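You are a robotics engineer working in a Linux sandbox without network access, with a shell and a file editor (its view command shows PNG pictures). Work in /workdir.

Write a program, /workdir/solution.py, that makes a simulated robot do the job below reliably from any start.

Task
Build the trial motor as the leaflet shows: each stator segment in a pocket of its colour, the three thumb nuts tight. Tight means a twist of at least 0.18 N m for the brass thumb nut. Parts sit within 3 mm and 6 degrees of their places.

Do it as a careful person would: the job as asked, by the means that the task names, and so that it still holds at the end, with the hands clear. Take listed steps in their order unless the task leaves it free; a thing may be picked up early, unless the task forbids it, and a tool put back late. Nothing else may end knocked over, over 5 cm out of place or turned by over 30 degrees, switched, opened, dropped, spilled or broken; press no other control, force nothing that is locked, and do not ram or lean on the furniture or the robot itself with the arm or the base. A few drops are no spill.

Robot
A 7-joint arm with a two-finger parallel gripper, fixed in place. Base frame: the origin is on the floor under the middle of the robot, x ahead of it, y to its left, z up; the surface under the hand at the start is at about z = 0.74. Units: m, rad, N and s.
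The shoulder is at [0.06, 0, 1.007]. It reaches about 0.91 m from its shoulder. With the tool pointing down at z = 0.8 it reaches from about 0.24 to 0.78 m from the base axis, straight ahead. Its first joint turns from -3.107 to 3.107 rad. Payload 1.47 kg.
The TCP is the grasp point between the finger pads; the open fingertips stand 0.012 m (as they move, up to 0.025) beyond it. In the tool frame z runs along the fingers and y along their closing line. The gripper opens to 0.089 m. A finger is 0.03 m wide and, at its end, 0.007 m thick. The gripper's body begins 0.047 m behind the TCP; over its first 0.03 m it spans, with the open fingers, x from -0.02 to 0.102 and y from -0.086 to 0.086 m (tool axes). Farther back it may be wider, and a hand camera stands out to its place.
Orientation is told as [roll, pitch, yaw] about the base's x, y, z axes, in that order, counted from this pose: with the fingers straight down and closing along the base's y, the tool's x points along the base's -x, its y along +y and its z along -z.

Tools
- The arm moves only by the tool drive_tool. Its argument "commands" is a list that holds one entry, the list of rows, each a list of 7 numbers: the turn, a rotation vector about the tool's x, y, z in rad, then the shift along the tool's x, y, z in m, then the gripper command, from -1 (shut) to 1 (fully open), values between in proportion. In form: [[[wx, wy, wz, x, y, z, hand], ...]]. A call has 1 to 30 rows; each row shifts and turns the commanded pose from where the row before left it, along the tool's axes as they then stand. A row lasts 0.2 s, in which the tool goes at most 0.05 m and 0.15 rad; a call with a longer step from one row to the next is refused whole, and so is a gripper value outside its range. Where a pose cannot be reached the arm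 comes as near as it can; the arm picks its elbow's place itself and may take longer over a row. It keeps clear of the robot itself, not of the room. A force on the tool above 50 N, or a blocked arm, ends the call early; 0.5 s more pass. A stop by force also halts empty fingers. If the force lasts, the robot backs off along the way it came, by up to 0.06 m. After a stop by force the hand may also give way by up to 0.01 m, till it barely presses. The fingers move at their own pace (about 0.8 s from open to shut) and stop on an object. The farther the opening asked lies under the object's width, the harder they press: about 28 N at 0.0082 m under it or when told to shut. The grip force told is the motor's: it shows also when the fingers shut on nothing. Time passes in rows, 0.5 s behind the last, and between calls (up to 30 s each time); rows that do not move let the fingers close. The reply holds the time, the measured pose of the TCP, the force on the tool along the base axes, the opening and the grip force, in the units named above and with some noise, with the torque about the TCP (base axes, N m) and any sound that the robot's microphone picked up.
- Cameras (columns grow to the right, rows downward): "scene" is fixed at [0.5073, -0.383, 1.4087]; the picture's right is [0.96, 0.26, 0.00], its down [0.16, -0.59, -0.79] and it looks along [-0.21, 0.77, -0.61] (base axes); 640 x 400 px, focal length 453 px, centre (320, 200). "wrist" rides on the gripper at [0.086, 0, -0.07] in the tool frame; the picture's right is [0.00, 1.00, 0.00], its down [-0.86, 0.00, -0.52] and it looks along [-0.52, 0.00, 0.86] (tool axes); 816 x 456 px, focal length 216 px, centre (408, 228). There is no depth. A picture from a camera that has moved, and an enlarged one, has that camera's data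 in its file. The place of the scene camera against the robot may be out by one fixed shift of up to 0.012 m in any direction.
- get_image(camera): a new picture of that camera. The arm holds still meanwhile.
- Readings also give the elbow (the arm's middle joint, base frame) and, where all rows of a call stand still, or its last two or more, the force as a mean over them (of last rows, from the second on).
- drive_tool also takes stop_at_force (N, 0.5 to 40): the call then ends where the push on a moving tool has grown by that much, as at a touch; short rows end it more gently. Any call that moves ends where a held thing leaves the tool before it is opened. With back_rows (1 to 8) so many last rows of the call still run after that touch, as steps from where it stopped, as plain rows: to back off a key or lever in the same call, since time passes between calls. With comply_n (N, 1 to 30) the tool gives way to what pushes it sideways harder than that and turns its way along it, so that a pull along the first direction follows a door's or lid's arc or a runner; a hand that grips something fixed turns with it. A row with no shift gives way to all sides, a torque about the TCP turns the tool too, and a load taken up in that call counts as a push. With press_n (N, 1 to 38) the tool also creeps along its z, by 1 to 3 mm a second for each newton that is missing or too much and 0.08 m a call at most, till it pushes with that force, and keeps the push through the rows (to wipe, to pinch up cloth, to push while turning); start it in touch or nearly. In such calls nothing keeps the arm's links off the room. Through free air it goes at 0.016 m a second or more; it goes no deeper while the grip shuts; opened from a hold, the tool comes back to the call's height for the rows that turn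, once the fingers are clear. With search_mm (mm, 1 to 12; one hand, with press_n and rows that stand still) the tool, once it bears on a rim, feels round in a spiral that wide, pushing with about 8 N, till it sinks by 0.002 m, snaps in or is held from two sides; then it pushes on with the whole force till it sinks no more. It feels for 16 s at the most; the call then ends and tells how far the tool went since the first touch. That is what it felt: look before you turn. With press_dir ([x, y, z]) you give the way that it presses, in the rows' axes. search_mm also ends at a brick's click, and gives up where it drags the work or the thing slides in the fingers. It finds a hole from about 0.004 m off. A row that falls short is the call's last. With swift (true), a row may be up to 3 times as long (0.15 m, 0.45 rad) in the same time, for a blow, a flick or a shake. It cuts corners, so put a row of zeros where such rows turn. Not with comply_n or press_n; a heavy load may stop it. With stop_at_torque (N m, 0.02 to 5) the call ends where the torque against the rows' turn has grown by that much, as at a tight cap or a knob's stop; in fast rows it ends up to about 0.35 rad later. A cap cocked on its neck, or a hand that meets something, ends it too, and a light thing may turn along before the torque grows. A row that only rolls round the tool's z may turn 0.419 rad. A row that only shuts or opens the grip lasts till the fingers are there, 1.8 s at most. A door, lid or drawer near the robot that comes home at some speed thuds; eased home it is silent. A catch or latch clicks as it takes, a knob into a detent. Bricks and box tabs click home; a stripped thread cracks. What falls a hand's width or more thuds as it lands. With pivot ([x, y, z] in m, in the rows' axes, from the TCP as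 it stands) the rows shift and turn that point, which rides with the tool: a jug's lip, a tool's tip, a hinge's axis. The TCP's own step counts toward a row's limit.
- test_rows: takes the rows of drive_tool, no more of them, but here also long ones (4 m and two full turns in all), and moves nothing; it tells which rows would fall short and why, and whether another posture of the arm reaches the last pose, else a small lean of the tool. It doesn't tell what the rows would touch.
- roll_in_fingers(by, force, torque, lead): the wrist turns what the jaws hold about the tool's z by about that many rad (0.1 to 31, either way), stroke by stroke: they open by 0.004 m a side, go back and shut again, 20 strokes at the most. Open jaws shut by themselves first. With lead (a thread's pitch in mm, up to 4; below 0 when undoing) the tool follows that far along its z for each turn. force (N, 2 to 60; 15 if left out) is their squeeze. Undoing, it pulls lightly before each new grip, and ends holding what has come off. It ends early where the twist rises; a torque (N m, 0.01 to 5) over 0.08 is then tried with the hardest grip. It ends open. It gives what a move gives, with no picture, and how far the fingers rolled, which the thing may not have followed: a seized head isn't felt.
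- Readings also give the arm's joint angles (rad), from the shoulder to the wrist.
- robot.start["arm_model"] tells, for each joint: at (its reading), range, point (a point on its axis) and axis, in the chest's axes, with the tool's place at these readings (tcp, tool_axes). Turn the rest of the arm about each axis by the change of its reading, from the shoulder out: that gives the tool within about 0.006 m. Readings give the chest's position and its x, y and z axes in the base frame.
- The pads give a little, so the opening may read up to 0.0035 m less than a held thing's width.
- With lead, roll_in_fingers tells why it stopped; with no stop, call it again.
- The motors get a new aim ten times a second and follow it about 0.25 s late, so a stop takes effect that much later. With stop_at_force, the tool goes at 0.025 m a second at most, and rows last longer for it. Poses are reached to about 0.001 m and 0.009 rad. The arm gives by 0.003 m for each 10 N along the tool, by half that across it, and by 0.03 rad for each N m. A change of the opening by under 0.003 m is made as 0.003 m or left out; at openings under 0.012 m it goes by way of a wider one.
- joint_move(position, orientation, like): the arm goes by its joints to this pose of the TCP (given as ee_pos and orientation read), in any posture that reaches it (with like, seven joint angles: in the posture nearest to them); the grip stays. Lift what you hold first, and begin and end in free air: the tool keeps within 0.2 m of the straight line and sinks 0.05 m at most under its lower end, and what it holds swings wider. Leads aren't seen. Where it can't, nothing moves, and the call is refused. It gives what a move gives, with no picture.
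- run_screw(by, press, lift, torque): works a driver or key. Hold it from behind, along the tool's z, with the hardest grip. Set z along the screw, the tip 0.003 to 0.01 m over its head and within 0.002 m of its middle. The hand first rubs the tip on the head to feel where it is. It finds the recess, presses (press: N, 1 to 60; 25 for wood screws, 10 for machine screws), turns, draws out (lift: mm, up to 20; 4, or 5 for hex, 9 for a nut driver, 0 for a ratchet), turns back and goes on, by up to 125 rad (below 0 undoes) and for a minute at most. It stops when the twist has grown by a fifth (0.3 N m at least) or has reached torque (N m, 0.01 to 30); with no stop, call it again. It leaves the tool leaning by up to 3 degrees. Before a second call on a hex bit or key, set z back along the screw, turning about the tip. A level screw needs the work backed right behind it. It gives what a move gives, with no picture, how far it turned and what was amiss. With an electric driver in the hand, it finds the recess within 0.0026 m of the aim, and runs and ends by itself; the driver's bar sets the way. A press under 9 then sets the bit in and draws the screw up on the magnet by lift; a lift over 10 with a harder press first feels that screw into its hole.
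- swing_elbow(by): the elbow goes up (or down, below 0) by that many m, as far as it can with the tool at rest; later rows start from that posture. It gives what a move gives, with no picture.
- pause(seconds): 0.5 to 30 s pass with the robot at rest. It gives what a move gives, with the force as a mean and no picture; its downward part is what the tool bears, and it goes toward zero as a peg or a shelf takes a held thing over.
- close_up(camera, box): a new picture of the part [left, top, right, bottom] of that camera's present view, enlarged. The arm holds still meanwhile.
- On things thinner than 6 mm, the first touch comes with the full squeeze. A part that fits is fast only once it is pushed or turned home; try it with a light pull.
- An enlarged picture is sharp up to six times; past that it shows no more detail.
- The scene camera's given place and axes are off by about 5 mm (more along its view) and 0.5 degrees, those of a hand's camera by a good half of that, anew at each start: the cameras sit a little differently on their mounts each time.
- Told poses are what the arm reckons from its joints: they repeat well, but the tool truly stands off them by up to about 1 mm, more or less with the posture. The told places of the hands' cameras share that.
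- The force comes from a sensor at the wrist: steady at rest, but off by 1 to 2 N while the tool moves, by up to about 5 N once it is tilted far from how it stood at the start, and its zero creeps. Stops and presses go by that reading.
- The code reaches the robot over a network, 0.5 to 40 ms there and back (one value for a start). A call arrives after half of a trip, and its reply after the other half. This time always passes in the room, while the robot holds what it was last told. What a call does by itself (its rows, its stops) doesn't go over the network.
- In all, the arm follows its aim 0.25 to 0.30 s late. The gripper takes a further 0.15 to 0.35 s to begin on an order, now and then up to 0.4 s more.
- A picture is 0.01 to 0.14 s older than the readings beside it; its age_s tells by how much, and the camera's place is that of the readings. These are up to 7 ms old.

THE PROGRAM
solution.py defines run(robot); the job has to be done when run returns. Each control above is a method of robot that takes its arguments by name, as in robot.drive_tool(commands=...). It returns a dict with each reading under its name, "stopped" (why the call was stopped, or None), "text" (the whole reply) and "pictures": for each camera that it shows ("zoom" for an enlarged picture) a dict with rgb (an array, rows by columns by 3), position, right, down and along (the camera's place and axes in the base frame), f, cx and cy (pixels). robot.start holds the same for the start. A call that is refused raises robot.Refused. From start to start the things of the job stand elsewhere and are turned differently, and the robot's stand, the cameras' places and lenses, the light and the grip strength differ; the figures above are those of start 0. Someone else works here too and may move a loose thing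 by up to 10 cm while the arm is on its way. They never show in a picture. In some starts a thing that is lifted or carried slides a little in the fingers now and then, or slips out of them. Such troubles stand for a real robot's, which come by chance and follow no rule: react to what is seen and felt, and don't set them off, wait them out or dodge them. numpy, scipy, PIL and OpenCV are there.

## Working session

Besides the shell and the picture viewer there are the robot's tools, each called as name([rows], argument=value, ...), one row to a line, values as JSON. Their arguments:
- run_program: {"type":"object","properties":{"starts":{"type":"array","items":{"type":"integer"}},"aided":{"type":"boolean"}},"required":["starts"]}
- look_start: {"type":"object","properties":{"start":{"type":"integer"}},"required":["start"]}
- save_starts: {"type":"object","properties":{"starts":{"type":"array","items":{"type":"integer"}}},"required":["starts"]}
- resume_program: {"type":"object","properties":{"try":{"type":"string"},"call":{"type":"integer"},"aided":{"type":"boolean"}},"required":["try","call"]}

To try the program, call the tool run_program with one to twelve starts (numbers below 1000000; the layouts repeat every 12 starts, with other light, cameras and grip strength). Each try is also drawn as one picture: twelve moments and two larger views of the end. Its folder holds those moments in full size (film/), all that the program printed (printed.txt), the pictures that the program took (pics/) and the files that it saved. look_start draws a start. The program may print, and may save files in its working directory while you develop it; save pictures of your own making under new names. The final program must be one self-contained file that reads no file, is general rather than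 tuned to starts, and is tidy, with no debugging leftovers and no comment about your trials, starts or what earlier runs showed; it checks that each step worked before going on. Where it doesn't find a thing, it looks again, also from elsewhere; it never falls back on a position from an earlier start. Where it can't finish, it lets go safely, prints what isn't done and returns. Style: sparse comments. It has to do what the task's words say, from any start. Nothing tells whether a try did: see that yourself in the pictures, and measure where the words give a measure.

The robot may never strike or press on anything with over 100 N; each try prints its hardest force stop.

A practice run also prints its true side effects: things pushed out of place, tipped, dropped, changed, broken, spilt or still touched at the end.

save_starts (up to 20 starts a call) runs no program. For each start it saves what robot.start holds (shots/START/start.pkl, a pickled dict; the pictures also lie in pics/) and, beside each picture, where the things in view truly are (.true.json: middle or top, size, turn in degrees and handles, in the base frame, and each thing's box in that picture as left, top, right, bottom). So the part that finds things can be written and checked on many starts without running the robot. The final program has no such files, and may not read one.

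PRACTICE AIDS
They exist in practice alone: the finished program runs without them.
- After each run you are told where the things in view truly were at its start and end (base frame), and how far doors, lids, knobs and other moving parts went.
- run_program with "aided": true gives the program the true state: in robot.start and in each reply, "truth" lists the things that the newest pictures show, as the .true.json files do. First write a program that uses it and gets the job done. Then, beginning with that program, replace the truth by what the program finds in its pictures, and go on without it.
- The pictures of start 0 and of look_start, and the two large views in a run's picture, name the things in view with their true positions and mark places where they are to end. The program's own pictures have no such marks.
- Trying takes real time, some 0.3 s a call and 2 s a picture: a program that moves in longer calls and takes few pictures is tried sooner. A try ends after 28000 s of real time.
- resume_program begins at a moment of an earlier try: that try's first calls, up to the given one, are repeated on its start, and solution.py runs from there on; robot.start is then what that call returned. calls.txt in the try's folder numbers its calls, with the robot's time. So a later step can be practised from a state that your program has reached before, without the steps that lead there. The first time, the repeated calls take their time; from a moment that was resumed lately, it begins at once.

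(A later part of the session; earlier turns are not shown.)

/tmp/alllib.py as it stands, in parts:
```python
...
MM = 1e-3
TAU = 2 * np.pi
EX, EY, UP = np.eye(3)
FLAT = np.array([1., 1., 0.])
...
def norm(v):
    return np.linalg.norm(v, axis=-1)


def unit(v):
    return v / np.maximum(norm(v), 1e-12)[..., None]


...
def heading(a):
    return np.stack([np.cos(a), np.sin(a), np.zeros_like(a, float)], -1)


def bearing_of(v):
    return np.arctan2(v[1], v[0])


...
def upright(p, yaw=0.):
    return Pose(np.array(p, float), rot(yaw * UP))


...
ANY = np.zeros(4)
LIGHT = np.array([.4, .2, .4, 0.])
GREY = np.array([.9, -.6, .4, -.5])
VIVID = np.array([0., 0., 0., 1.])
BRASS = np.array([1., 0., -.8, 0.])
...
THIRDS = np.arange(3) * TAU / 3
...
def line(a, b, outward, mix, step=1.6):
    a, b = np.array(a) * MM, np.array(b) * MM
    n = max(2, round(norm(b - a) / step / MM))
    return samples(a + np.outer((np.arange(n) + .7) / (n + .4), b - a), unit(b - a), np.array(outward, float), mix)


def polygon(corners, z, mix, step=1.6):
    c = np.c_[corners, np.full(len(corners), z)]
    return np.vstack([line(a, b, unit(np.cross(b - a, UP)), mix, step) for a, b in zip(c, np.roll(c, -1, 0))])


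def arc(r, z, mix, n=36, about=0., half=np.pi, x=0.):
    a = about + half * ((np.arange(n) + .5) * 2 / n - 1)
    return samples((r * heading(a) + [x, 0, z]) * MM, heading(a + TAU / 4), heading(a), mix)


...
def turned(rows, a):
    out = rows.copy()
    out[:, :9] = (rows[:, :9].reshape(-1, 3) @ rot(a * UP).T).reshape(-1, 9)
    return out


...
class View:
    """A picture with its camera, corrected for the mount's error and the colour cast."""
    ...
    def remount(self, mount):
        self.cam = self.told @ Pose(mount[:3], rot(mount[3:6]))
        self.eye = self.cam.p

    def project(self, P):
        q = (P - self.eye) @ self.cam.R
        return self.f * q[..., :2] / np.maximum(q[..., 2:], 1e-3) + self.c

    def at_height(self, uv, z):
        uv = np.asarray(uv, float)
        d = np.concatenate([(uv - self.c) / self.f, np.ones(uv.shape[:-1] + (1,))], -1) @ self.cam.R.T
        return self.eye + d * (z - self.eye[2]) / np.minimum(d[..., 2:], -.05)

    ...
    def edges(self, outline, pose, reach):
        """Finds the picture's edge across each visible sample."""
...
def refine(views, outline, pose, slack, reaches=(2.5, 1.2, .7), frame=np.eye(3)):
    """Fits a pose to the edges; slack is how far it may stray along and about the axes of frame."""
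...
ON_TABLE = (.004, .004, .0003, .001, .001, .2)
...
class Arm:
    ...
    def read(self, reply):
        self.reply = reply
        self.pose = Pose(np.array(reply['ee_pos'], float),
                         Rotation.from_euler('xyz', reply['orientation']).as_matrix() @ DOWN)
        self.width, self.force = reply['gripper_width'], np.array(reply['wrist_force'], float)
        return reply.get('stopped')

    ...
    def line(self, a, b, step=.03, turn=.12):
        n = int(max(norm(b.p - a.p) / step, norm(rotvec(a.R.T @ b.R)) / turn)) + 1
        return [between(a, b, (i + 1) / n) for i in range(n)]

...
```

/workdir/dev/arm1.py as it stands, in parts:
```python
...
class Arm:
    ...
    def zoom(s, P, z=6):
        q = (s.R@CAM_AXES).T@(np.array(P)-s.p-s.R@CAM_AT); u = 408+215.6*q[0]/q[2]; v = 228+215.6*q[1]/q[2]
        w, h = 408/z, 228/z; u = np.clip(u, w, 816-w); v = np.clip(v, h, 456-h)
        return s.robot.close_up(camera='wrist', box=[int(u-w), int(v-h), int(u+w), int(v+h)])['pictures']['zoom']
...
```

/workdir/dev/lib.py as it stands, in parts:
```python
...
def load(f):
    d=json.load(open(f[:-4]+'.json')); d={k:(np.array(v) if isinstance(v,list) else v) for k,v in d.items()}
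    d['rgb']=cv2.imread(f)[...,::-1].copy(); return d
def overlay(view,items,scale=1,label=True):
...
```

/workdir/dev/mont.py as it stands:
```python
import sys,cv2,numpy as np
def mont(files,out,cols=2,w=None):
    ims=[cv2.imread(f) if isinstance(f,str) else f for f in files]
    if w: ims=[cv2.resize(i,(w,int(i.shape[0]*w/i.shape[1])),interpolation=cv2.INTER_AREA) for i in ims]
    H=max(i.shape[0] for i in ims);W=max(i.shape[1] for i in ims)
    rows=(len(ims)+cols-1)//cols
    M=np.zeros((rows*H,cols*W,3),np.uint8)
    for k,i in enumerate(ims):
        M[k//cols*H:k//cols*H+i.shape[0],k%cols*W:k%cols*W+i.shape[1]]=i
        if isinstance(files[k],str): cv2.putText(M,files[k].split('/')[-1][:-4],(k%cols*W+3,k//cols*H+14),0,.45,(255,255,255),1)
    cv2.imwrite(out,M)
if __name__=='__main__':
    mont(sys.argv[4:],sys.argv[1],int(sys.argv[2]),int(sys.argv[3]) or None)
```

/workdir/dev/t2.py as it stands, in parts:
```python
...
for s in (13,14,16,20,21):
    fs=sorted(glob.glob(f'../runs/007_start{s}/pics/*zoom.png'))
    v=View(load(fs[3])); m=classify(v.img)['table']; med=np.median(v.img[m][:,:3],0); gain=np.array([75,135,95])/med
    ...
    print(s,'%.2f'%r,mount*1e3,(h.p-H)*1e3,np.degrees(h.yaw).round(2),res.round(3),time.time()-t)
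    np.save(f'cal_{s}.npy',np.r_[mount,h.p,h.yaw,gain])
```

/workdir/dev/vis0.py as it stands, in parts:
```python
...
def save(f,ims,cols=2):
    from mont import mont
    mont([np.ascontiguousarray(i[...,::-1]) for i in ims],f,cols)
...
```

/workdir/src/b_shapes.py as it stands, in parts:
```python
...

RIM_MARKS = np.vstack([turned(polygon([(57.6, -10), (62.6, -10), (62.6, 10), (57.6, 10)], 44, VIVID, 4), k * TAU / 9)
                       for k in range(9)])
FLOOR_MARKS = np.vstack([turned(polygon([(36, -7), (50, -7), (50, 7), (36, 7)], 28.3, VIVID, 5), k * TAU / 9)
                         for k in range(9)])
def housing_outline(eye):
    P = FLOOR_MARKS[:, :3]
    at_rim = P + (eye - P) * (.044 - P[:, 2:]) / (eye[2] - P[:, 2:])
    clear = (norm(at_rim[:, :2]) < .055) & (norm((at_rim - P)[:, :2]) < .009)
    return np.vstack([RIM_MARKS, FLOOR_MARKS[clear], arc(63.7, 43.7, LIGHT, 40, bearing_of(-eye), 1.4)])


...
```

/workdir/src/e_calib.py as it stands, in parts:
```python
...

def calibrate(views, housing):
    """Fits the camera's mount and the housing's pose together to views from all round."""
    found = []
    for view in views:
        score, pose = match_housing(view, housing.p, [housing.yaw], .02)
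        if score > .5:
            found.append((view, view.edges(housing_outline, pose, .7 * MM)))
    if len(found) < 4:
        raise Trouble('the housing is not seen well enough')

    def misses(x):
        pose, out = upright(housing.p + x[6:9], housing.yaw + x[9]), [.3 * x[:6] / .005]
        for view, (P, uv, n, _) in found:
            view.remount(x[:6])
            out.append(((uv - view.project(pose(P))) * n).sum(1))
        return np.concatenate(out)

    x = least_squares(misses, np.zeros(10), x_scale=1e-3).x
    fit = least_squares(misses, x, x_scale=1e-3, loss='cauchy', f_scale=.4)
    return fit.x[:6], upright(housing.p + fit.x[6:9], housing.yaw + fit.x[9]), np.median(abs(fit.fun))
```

View /workdir/v/a.png

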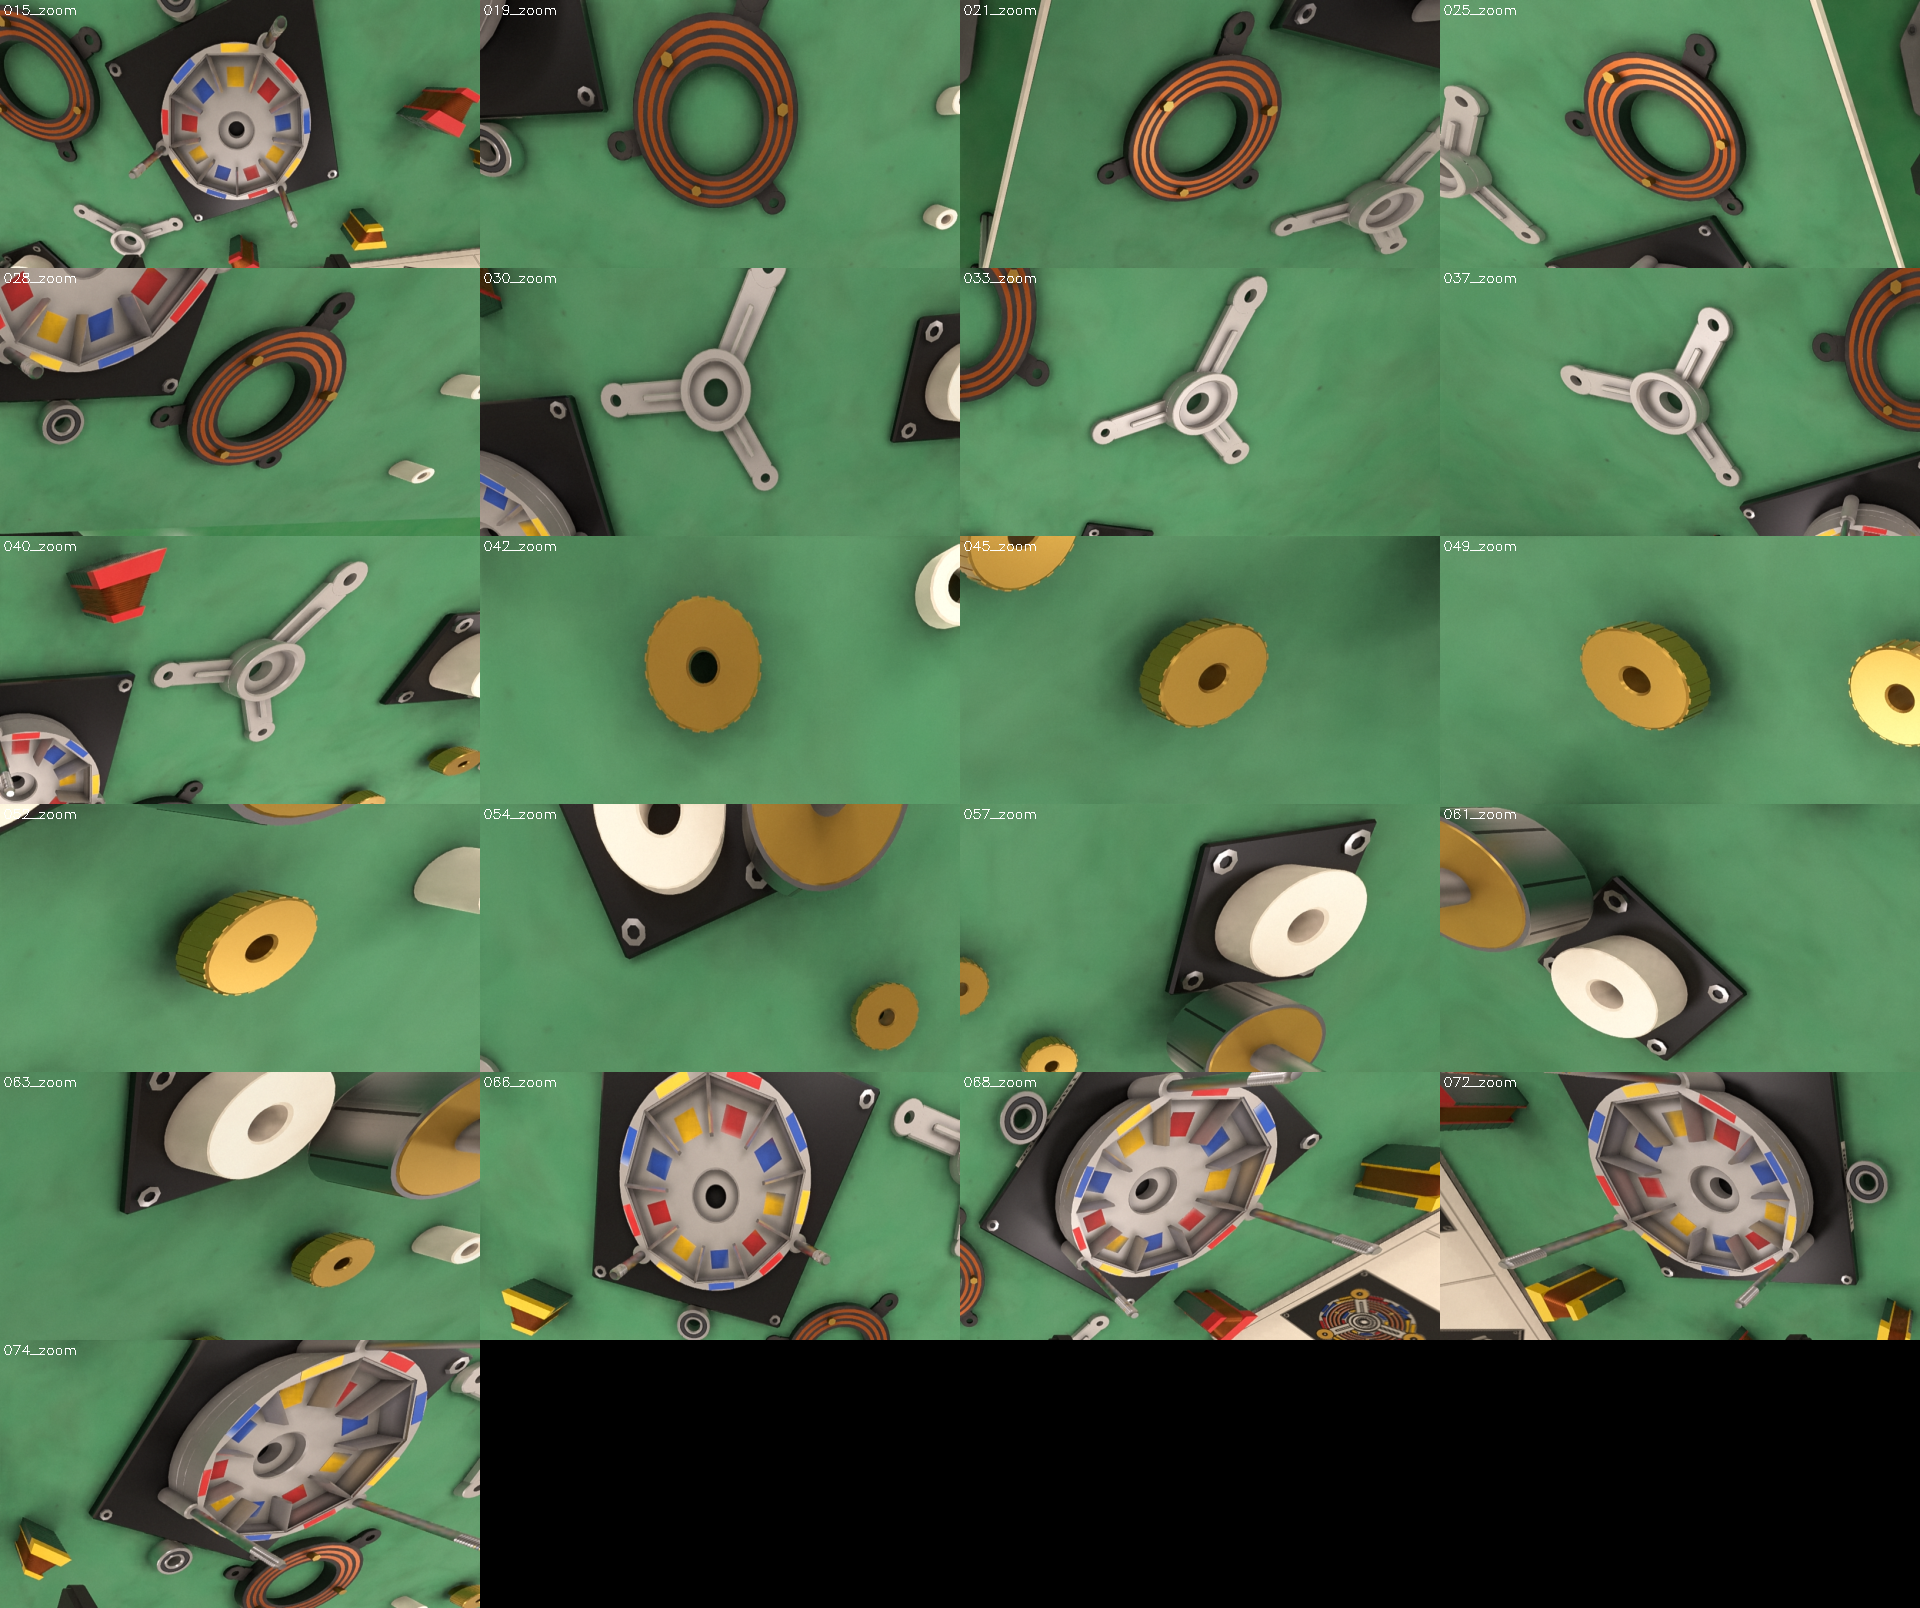

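```bash
cd /workdir/dev; cat >> lib.py <<'E'
CAL0=np.array([0.00233, -0.00269, 0.00433, -0.00274, 0.00526, 0.00248, 0.30733, 0.44907, 0.74047, 0.08395, 0.89286, 0.96429, 1.01064])
def views_of(run,cal=CAL0): return {int(f.split('/')[-1][:3]):View(load(f),cal[:6],cal[10:13]) for f in sorted(glob.glob(f'/workdir/runs/{run}/pics/*zoom.png'))}
def circle(views,pose,c,r,z,mix=ANY,about=0,half=np.pi,side=None,reaches=(1.5,1,.6,.4),fix=None):
    x=np.array([c[0],c[1],z,r],float)
    for reach in reaches:
        def ol(eye,x=x):
            ab,hf=(about,half) if side is None else (bearing_of(side*(eye-np.r_[x[:2],0]*MM)),1.5)
            rows=arc(x[3],x[2],mix,60,ab,hf); rows[:,:2]+=x[:2]*MM; return rows
        E=[(v,e) for v in views for e in [v.edges(ol,pose,reach*MM)] if e and len(e[0])>3]
        D=[unit((e[0]-np.r_[x[:2],0]*MM)*FLAT) for v,e in E]
        def f(y): return np.concatenate([((e[1]-v.project(pose((d*y[3]+y[:3])*MM)))*e[2]).sum(1) for (v,e),d in zip(E,D)]+[(y-x)*(.05 if fix is None else np.array(fix)*100+.05)])
        s=least_squares(f,x,loss='cauchy',f_scale=.5); x=s.x
    return 'r_c %.2f ang %.2f z %.2f r %.2f  inl %d/%d'%(norm(x[:2]),np.degrees(bearing_of(x)),x[2],x[3],(abs(s.fun)<.8).sum(),60*len(views))
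E
cat > t4.py <<'E'
from lib import *
V=views_of('013_start0')
T=.74047
vs=[V[k] for k in (19,21,25,28)]
sc,p=refine(vs,ring_outline,upright((.3495,.265,T),np.radians(23.3)),ON_TABLE); print('ring',sc,p.p*1e3,np.degrees(p.yaw))
for r,s in ((34,-1),(37,1),(40,-1),(43,1),(46,-1),(49,1)): print(' cu',r,circle(vs,p,(0,0),r,12,s*BRASS))
print(' out',circle(vs,p,(0,0),52,12,side=-1,mix=np.array([0,-1.,0,0]))); print(' in',circle(vs,p,(0,0),30,12,side=1,mix=np.array([0,1.,0,0])))
for a in THIRDS:
    c=66*heading(a)
    print(' lug',circle(vs,p,c,8.5,4,np.array([0,-1.,0,0]),a,2.)); print(' hole',circle(vs,p,c,3.6,4,np.array([0,1.,0,0]),side=1))
    print(' post',circle(vs,p,41.5*heading(a+TAU/6),3.2,17,np.array([0,1.,-.3,0])))
ims=[overlay(v,[(ring_outline,p,'')]) for v in vs[:2]]
vs=[V[k] for k in (30,33,37,40)]
sc,p=refine(vs,shield_outline,upright((.4987,.378,T),np.radians(14.8)),ON_TABLE); print('shield',sc,p.p*1e3,np.degrees(p.yaw))
print(' hub far',circle(vs,p,(0,0),21,18,GREY,side=-1)); print(' seat',circle(vs,p,(0,0),16.4,17)); print(' seat2',circle(vs,p,(0,0),17.5,18)); print(' hole',circle(vs,p,(0,0),7.8,6))
for a in THIRDS:
    c=66*heading(a)
    print(' eye far',circle(vs,p,c,9.8,6,GREY,side=-1));print(' eye near',circle(vs,p,c,9.8,0,GREY,side=1)); print(' hole',circle(vs,p,c,3.5,6,-LIGHT,side=1))
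ims+=[overlay(v,[(shield_outline,p,'')]) for v in vs[:2]]
vs=[V[k] for k in (42,45,49,52)]
sc,p=refine(vs,nut_outline,upright((.5846,.1493,T)),ON_TABLE); print('nut',sc,p.p*1e3)
print(' far',circle(vs,p,(0,0),13.1,15,BRASS,side=-1)); print(' near',circle(vs,p,(0,0),12.6,15.5,BRASS,side=1)); print(' hole',circle(vs,p,(0,0),3.3,15,-BRASS)); print(' low',circle(vs[1:],p,(0,0),13,6,np.array([0,0,-1.,0]),side=1,fix=(1,1,0,1)))
ims+=[overlay(v,[(nut_outline,p,'')]) for v in vs[::3]]
mont(ims,'../v/a.png',2)
E
python3 t4.py
```

```text
ring 0.4288 [349.58 264.82 739.44] 23.191454679794074
 cu 34 r_c 0.13 ang -65.50 z 10.82 r 34.26  inl 197/240
 cu 37 r_c 0.14 ang -91.59 z 10.87 r 37.41  inl 175/240
 cu 40 r_c 0.13 ang -71.02 z 10.82 r 40.25  inl 188/240
 cu 43 r_c 0.15 ang -92.89 z 10.84 r 43.41  inl 167/240
 cu 46 r_c 0.12 ang -71.19 z 10.84 r 46.23  inl 181/240
 cu 49 r_c 0.15 ang -99.31 z 10.86 r 49.37  inl 171/240
 out r_c 0.14 ang -105.21 z 10.08 r 52.85  inl 179/240
 in r_c 0.12 ang -155.97 z 8.82 r 29.66  inl 178/240
 lug r_c 67.10 ang -0.11 z 2.83 r 8.94  inl 98/240
 hole r_c 66.00 ang 0.00 z 4.00 r 3.60  inl 4/240
 post r_c 41.80 ang 59.80 z 16.69 r 3.25  inl 185/240
 lug r_c 66.66 ang 120.01 z 2.91 r 9.06  inl 141/240
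 hole r_c 66.38 ang 119.28 z 3.33 r 3.21  inl 4/240
 post r_c 41.88 ang -179.77 z 16.55 r 3.26  inl 177/240
 lug r_c 66.97 ang -120.02 z 3.02 r 9.02  inl 141/240
 hole r_c 68.25 ang -119.18 z 4.72 r 5.61  inl 27/240
 post r_c 42.03 ang -60.12 z 16.51 r 3.25  inl 179/240
shield 0.2894736842105263 [498.22 377.29 740.28] 14.622025934818287
 hub far r_c 0.38 ang -50.95 z 15.99 r 22.29  inl 183/240
 seat r_c 0.26 ang 163.67 z 15.49 r 16.39  inl 159/240
 seat2 r_c 0.04 ang 67.21 z 16.71 r 17.55  inl 165/240
 hole r_c 0.29 ang 92.05 z 4.52 r 7.90  inl 103/240
 eye far r_c 65.90 ang -0.23 z 5.58 r 9.65  inl 89/240
 eye near r_c 65.82 ang 0.40 z -0.05 r 10.55  inl 77/240
 hole r_c 66.77 ang 0.26 z 4.63 r 3.37  inl 153/240
 eye far r_c 66.71 ang 120.16 z 4.49 r 10.05  inl 151/240
 eye near r_c 66.70 ang 120.09 z -1.53 r 9.39  inl 119/240
 hole r_c 66.80 ang 120.08 z 4.70 r 3.28  inl 179/240
 eye far r_c 66.88 ang -119.91 z 4.91 r 9.68  inl 132/240
 eye near r_c 66.88 ang -119.87 z -0.98 r 9.74  inl 106/240
 hole r_c 66.86 ang -119.91 z 5.26 r 3.58  inl 187/240
nut 0.3787878787878788 [584.17 149.38 739.93]
 far r_c 0.14 ang -54.07 z 14.65 r 13.41  inl 88/240
 near r_c 0.17 ang -48.91 z 14.73 r 13.30  inl 94/240
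 hole r_c 0.30 ang 4.55 z 14.27 r 3.31  inl 129/240
 low r_c 0.01 ang -116.31 z 5.94 r 13.00  inl 69/180
```

View /workdir/v/a.png

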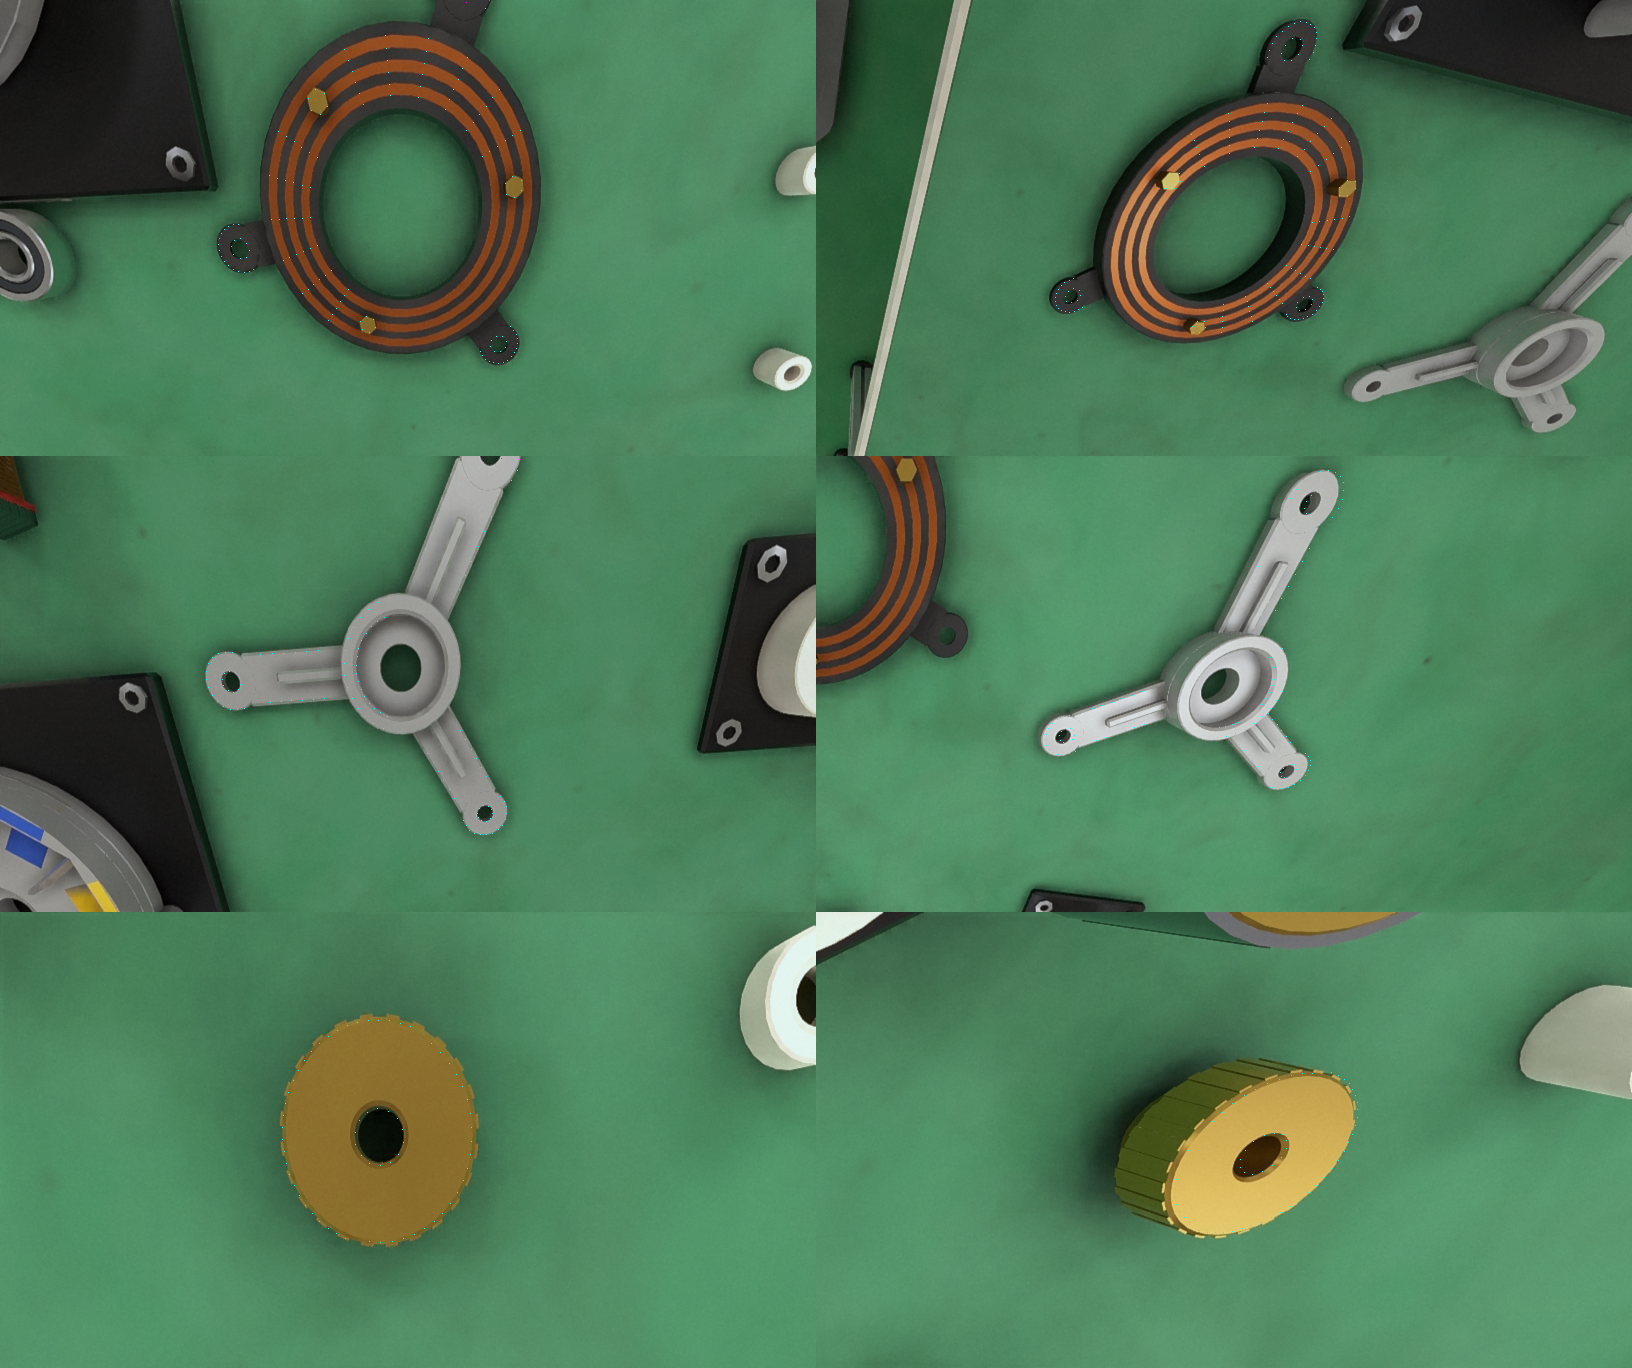

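```bash
cd /workdir/dev; cat > t5.py <<'E'
from lib import *
def model(d):
    r1,r2,h,f1,f2,fh,fz,ro,rz=d
    rim=np.vstack([turned(polygon([(r1,-h),(r2,-h),(r2,h),(r1,h)],44,VIVID,100)[:0] if 0 else np.vstack([ln(a,b,44,n) for a,b,n in (((r1,-h),(r2,-h),2),((r2,-h),(r2,h),6),((r2,h),(r1,h),2),((r1,h),(r1,-h),6))]),k*TAU/9) for k in range(9)])
    fl=np.vstack([turned(np.vstack([ln(a,b,fz,4) for a,b in (((f1,-fh),(f2,-fh)),((f2,-fh),(f2,fh)),((f2,fh),(f1,fh)),((f1,fh),(f1,-fh)))]),k*TAU/9) for k in range(9)])
    return np.vstack([rim,fl,arc(ro,rz,LIGHT,120)])
def ln(a,b,z,n):
    a=np.r_[a,z]; b=np.r_[b,z]; return line(a,b,unit(np.cross(b-a,UP)),VIVID,norm(b-a)/n)
def ba(sets):
    d=np.array([57.6,62.6,10,36,50,7,28.3,63.7,43.7]); X=[c[:10].copy() for vs,c in sets]
    for reach in (1.5,1.,.7,.6):
        M=model(d); data=[]
        for (vs,c),x in zip(sets,X):
            pose=upright(x[6:9],x[9]); dd=[]
            for v in vs:
                v.remount(x[:6])
                def ol(eye):
                    P=M[:,:3]; at=P+(eye-P)*(.044-P[:,2:])/(eye[2]-P[:,2:]); keep=np.ones(len(M),bool)
                    fl=P[:,2]<.04; keep[fl]=((norm(at[:,:2])<.055)&(norm((at-P)[:,:2])<.009))[fl]
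                    keep[-120:]=M[-120:,6:9]@unit(eye*FLAT)<-.2
                    return M[keep]
                e=v.edges(ol,pose,reach*MM); idx=[np.argmin(norm(M[:,:3]-p)) for p in e[0]]; dd.append((v,idx,e[1],e[2]))
            data.append(dd)
        def f(y):
            Mm=model(y[:9]); out=[np.array([y[8]-43.8])*30]
            for k,dd in enumerate(data):
                x=y[9+10*k:19+10*k]*1e-3; pose=upright(x[6:9],x[9])
                for v,idx,uv,n in dd:
                    v.remount(x[:6]); out.append(((uv-v.project(pose(Mm[idx,:3])))*n).sum(1))
            return np.concatenate(out)
        s=least_squares(f,np.r_[d,np.concatenate(X)*1e3],loss='cauchy',f_scale=.5); d=s.x[:9]; X=list(s.x[9:].reshape(-1,10)*1e-3)
    print(d,np.median(abs(s.fun)))
    for x in X: print('   ',x*1e3)
    return X
A=views_of('009_start0'); B=views_of('013_start0')
s0=([A[k] for k in (4,7,9,12,14)]+[B[k] for k in (15,66,68,72,74)],CAL0)
X=ba([s0]); np.save('cal_0.npy',np.r_[X[0],CAL0[10:]])
sets=[]
for s in (13,14,16,20,21):
    c=np.load(f'cal_{s}.npy'); sets.append((list(views_of(f'007_start{s}',c).values())[7:],c))
ba(sets)
E
python3 t5.py
```

```text
[58.18 63.12  9.97 36.12 49.87  6.84 30.01 64.27 43.7 ] 0.19192789488684253
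    [  2.53  -1.56   3.15   0.48   5.77  -0.92 307.32 449.05 740.25  87.3 ]
[58.08 63.    9.92 36.07 49.79  6.83 29.95 63.95 44.09] 0.13649635437722973
    [  0.6    1.86   4.55   5.78  -2.35  -6.78 535.52 149.8  741.2    2.6 ]
    [  1.92   0.84   5.44   2.35  -0.36  -0.49 534.39  99.54 741.1   -1.58]
    [  2.01  -0.95   3.12   0.3   -1.97  -1.11 484.04 343.3  740.73  85.83]
    [  0.96  -1.46  -0.79  -2.59   3.34  -0.84 535.19 149.68 741.34   2.47]
    [ -1.6   -3.47  -2.87  -4.53   0.72   2.11 449.99 307.41 739.91  85.08]
```

```bash
cd /workdir; python3 - <<'E'
s=open('src/b_shapes.py').read()
s=s.replace("[(57.6, -10), (62.6, -10), (62.6, 10), (57.6, 10)], 44,","[(58.1, -10), (63, -10), (63, 10), (58.1, 10)], 44.3,")
s=s.replace("[(36, -7), (50, -7), (50, 7), (36, 7)], 28.3,","[(36.1, -6.9), (49.8, -6.9), (49.8, 6.9), (36.1, 6.9)], 30.3,")
s=s.replace("arc(63.7, 43.7, LIGHT","arc(64.1, 44, LIGHT")
open('src/b_shapes.py','w').write(s)
s=open('src/e_calib.py').read()
s=s.replace("def calibrate(views, housing):","def calibrate(views, housing, doubt):").replace("[.3 * x[:6] / .005]","[.3 * x[:6] / .005, x[8:9] / doubt]")
s=s.replace("to views from all round.","to views from all round; doubt is that of its height.")
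open('src/e_calib.py','w').write(s)
E
cd dev; cat > t2.py <<'E'
from lib import *
A=views_of('009_start0'); B=views_of('013_start0')
for name,vs in (('5',[A[k] for k in (4,7,9,12,14)]),('10',[A[k] for k in (4,7,9,12,14)]+[B[k] for k in (15,66,68,72,74)])):
  for doubt in (.01,1e-5):
    for v in vs: v.remount(np.zeros(6))
    m,h,res=calibrate(vs,upright((.3073,.449,.74),.087),doubt); print(name,m*1e3,h.p*1e3,np.degrees(h.yaw).round(2),res.round(3))
    if name=='5': np.save('cal_0.npy',np.r_[m,h.p,h.yaw,CAL0[10:]])
for s in (13,14,16,20,21):
    c=np.load(f'cal_{s}.npy'); vs=list(views_of(f'007_start{s}',c).values())[7:]
    for doubt in (.01,1e-5):
        for v in vs: v.remount(np.zeros(6))
        m,h,res=calibrate(vs,upright((*c[6:8],.74),c[9]),doubt); print(s,m*1e3,h.p*1e3,np.degrees(h.yaw).round(2),res.round(3))
    np.save(f'cal_{s}.npy',np.r_[m,h.p,h.yaw,c[10:]])
print(np.load('cal_0.npy').round(5).tolist())
E
python3 t2.py; sed -i "s/^CAL0=.*/CAL0=np.load('\/workdir\/dev\/cal_0.npy')/" lib.py; sed -i 's/^T=.*/T=.74/; s/ON_TABLE)/(.004,.004,1e-6,1e-6,1e-6,.2))/' t4.py; python3 t4.py
```

```text
5 [ 2.33 -1.79  3.28 -0.43  5.9   0.68] [307.34 449.04 740.05] 4.93 0.164
5 [ 2.33 -1.8   3.34 -0.34  5.88  0.75] [307.33 449.05 740.  ] 4.92 0.164
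10 [ 2.49 -1.53  3.28  0.75  5.96 -0.76] [307.31 449.04 739.99] 5.0 0.216
10 [ 2.49 -1.52  3.27  0.75  5.96 -0.76] [307.31 449.04 740.  ] 5.0 0.215
13 [ 0.56  2.15  4.55  7.08 -2.29 -6.37] [535.52 149.8  740.94] 0.13 0.164
13 [ 0.56  2.15  4.55  7.09 -2.3  -6.36] [535.52 149.8  740.94] 0.13 0.164
14 [ 1.92  1.05  5.41  3.27 -0.39 -0.37] [534.39  99.54 740.85] -0.1 0.133
14 [ 1.92  1.05  5.41  3.29 -0.39 -0.36] [534.39  99.54 740.84] -0.1 0.134
16 [ 2.01 -0.75  3.09  1.18 -1.96 -1.03] [484.04 343.3  740.46] 4.92 0.107
16 [ 2.1  -0.77  3.58  2.18 -2.55 -0.53] [484.03 343.34 740.  ] 4.88 0.129
20 [ 1.   -1.22 -0.8  -1.55  3.18 -0.91] [535.19 149.68 741.06] 0.15 0.142
20 [ 1.   -1.22 -0.79 -1.54  3.18 -0.91] [535.19 149.68 741.06] 0.15 0.141
21 [-1.62 -3.21 -2.87 -3.35  0.79  2.01] [449.99 307.41 739.61] 4.88 0.192
21 [-1.66 -3.23 -3.28 -4.32  1.14  1.77] [450.   307.36 740.  ] 4.9 0.213
[0.00233, -0.0018, 0.00334, -0.00034, 0.00588, 0.00075, 0.30733, 0.44905, 0.74, 0.08594, 0.89286, 0.96429, 1.01064]
ring 0.4472843450479233 [349.48 265.09 740.  ] 23.294631560726746
 cu 34 r_c 0.27 ang -41.29 z 11.11 r 34.34  inl 244/240
 cu 37 r_c 0.27 ang -51.47 z 11.14 r 37.52  inl 240/240
 cu 40 r_c 0.27 ang -41.86 z 11.11 r 40.34  inl 233/240
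 cu 43 r_c 0.27 ang -52.25 z 11.13 r 43.52  inl 225/240
 cu 46 r_c 0.27 ang -43.13 z 11.13 r 46.35  inl 235/240
 cu 49 r_c 0.27 ang -55.15 z 11.16 r 49.51  inl 241/240
 out r_c 0.24 ang -53.01 z 10.41 r 52.94  inl 209/240
 in r_c 0.24 ang -62.16 z 9.04 r 29.72  inl 165/240
 lug r_c 67.11 ang -0.23 z 3.38 r 9.01  inl 154/240
 hole r_c 66.00 ang 0.00 z 4.00 r 3.60  inl 4/240
 post r_c 41.93 ang 59.64 z 16.96 r 3.26  inl 233/240
 lug r_c 66.72 ang 119.88 z 3.20 r 9.06  inl 162/240
 hole r_c 66.88 ang 119.33 z 2.66 r 2.63  inl 4/240
 post r_c 41.82 ang -179.76 z 16.84 r 3.27  inl 230/240
 lug r_c 67.16 ang -119.80 z 3.25 r 8.98  inl 169/240
 hole r_c 68.41 ang -119.00 z 4.76 r 5.58  inl 27/240
 post r_c 42.27 ang -59.98 z 16.87 r 3.24  inl 227/240
shield 0.44756554307116103 [498.36 377.31 740.  ] 14.763615946770983
 hub far r_c 0.17 ang 63.29 z 17.56 r 21.99  inl 216/240
 seat r_c 0.11 ang 86.47 z 16.59 r 16.45  inl 177/240
 seat2 r_c 0.14 ang 47.84 z 17.98 r 17.54  inl 203/240
 hole r_c 0.52 ang 86.03 z 4.46 r 7.96  inl 125/240
 eye far r_c 67.10 ang 0.22 z 5.80 r 9.75  inl 177/240
 eye near r_c 65.87 ang 0.70 z 1.85 r 10.91  inl 78/240
 hole r_c 67.11 ang 0.29 z 6.04 r 3.54  inl 214/240
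 eye far r_c 66.95 ang 119.94 z 5.53 r 10.02  inl 181/240
 eye near r_c 67.15 ang 119.93 z 0.00 r 9.66  inl 141/240
 hole r_c 67.08 ang 119.92 z 5.84 r 3.35  inl 231/240
 eye far r_c 66.67 ang -119.93 z 5.99 r 9.76  inl 183/240
 eye near r_c 66.86 ang -119.94 z 0.33 r 9.75  inl 132/240
 hole r_c 66.78 ang -119.86 z 6.14 r 3.48  inl 244/240
nut 0.3143939393939394 [584.84 149.49 740.  ]
 far r_c 0.44 ang 156.10 z 15.54 r 13.34  inl 108/240
 near r_c 0.89 ang -139.64 z 15.37 r 12.78  inl 127/240
 hole r_c 0.22 ang 150.84 z 15.18 r 3.34  inl 166/240
 low r_c 0.00 ang 124.36 z 5.83 r 13.00  inl 61/180
```

```bash
cd /workdir/dev; cat > t6.py <<'E'
from lib import *
V=views_of('013_start0'); A=views_of('009_start0'); B=views_of('011_start0'); C=views_of('012_start0')
print(list(B),list(C))
vs=[V[k] for k in (54,57,61,63)]
P=V[57].at_height((590,205),.776); print(P)
p=upright(P*FLAT+.74*UP)
print('stand',circle(vs,p,(0,0),20,36,LIGHT,side=-1,reaches=(6,4,3,2,1,.5))); print(' hole',circle(vs,p,(0,0),6.6,36,-LIGHT,reaches=(6,4,3,2,1,.5)))
rv=[v for k,v in B.items() if 285<k<300]+vs[:]
p=upright((.6281,.2133,.74))
print('rotor',circle(rv,p,(0,0),22.8,46,BRASS,reaches=(3,2,1,.5))); print(' far',circle(rv,p,(0,0),24,46,ANY,side=-1)); print(' low',circle(rv[2:],p,(0,0),24,16,ANY,side=1,fix=(1,1,0,1),reaches=(3,2,1)))
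H=upright(CAL0[6:9],CAL0[9]+TAU/6)
hv=[A[k] for k in (4,7,9,12,14,29,37)]+[V[k] for k in (15,66,68,72,74)]
for a in THIRDS: print('stud top',circle(hv,H,67*heading(a),2.2,108,ANY), '| boss',circle(hv,H,67*heading(a),6.5,44,LIGHT,a,1.2))
print('seat',circle(hv[:5]+hv[7:],H,(0,0),16.5,29),circle(hv[:5]+hv[7:],H,(0,0),17.5,30)); print('hole',circle(hv[:5]+hv[7:],H,(0,0),7.6,22,-LIGHT,side=1))
sv=[V[k] for k in (19,28)]+[v for k,v in C.items() if 340<k<350]
p=upright((.4625,.1615,.74)); print('spacer',circle(sv,p,(0,0),7.4,15.6,LIGHT,side=-1),circle(sv,p,(0,0),3.6,15,-LIGHT))
# stud close-up
v=A[29]; im=np.clip(v.img[...,2::-1],0,255).astype(np.uint8); v2=A[56]; im2=np.clip(v2.img[...,2::-1],0,255).astype(np.uint8)
im3=np.clip(V[72].img[...,2::-1],0,255).astype(np.uint8)
mont([cv2.resize(im2[200:340,440:580],None,fx=4,fy=4,interpolation=cv2.INTER_CUBIC),cv2.resize(im3[250:390,80:220],None,fx=4,fy=4,interpolation=cv2.INTER_CUBIC)],'../v/a.png',2)
E
python3 t6.py
```

```text
[176, 187, 195, 197, 210, 218, 220, 230, 238, 240, 250, 257, 259, 270, 278, 292, 304, 312, 319] [322, 330, 332, 335, 340, 348, 358, 366, 368, 381, 388, 390, 402, 409, 411, 419, 424, 431, 433, 444, 451, 453]
[0.6  0.26 0.78]
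stand r_c 9.24 ang 21.40 z 27.38 r 22.08  inl 144/240
 hole r_c 9.17 ang 21.35 z 26.94 r 6.92  inl 147/240
rotor r_c 0.80 ang 78.61 z 49.88 r 22.38  inl 130/300
 far r_c 0.31 ang 88.08 z 46.53 r 24.37  inl 76/300
 low r_c 0.00 ang -64.41 z 16.72 r 24.00  inl 11/180
stud top r_c 66.82 ang -0.06 z 108.63 r 1.99  inl 405/720 | boss r_c 66.74 ang -0.07 z 43.05 r 6.57  inl 377/720
stud top r_c 66.98 ang 120.13 z 108.37 r 1.98  inl 445/720 | boss r_c 67.15 ang 120.04 z 43.06 r 6.49  inl 462/720
stud top r_c 67.03 ang -120.10 z 108.58 r 1.96  inl 412/720 | boss r_c 67.39 ang -120.07 z 42.86 r 6.29  inl 384/720
seat r_c 0.14 ang -166.85 z 28.61 r 16.55  inl 478/600 r_c 0.14 ang -169.45 z 28.61 r 16.55  inl 480/600
hole r_c 0.08 ang -170.39 z 21.80 r 7.62  inl 570/600
spacer r_c 0.11 ang -158.94 z 15.61 r 7.56  inl 64/180 r_c 0.14 ang -119.55 z 15.01 r 3.27  inl 64/180
```

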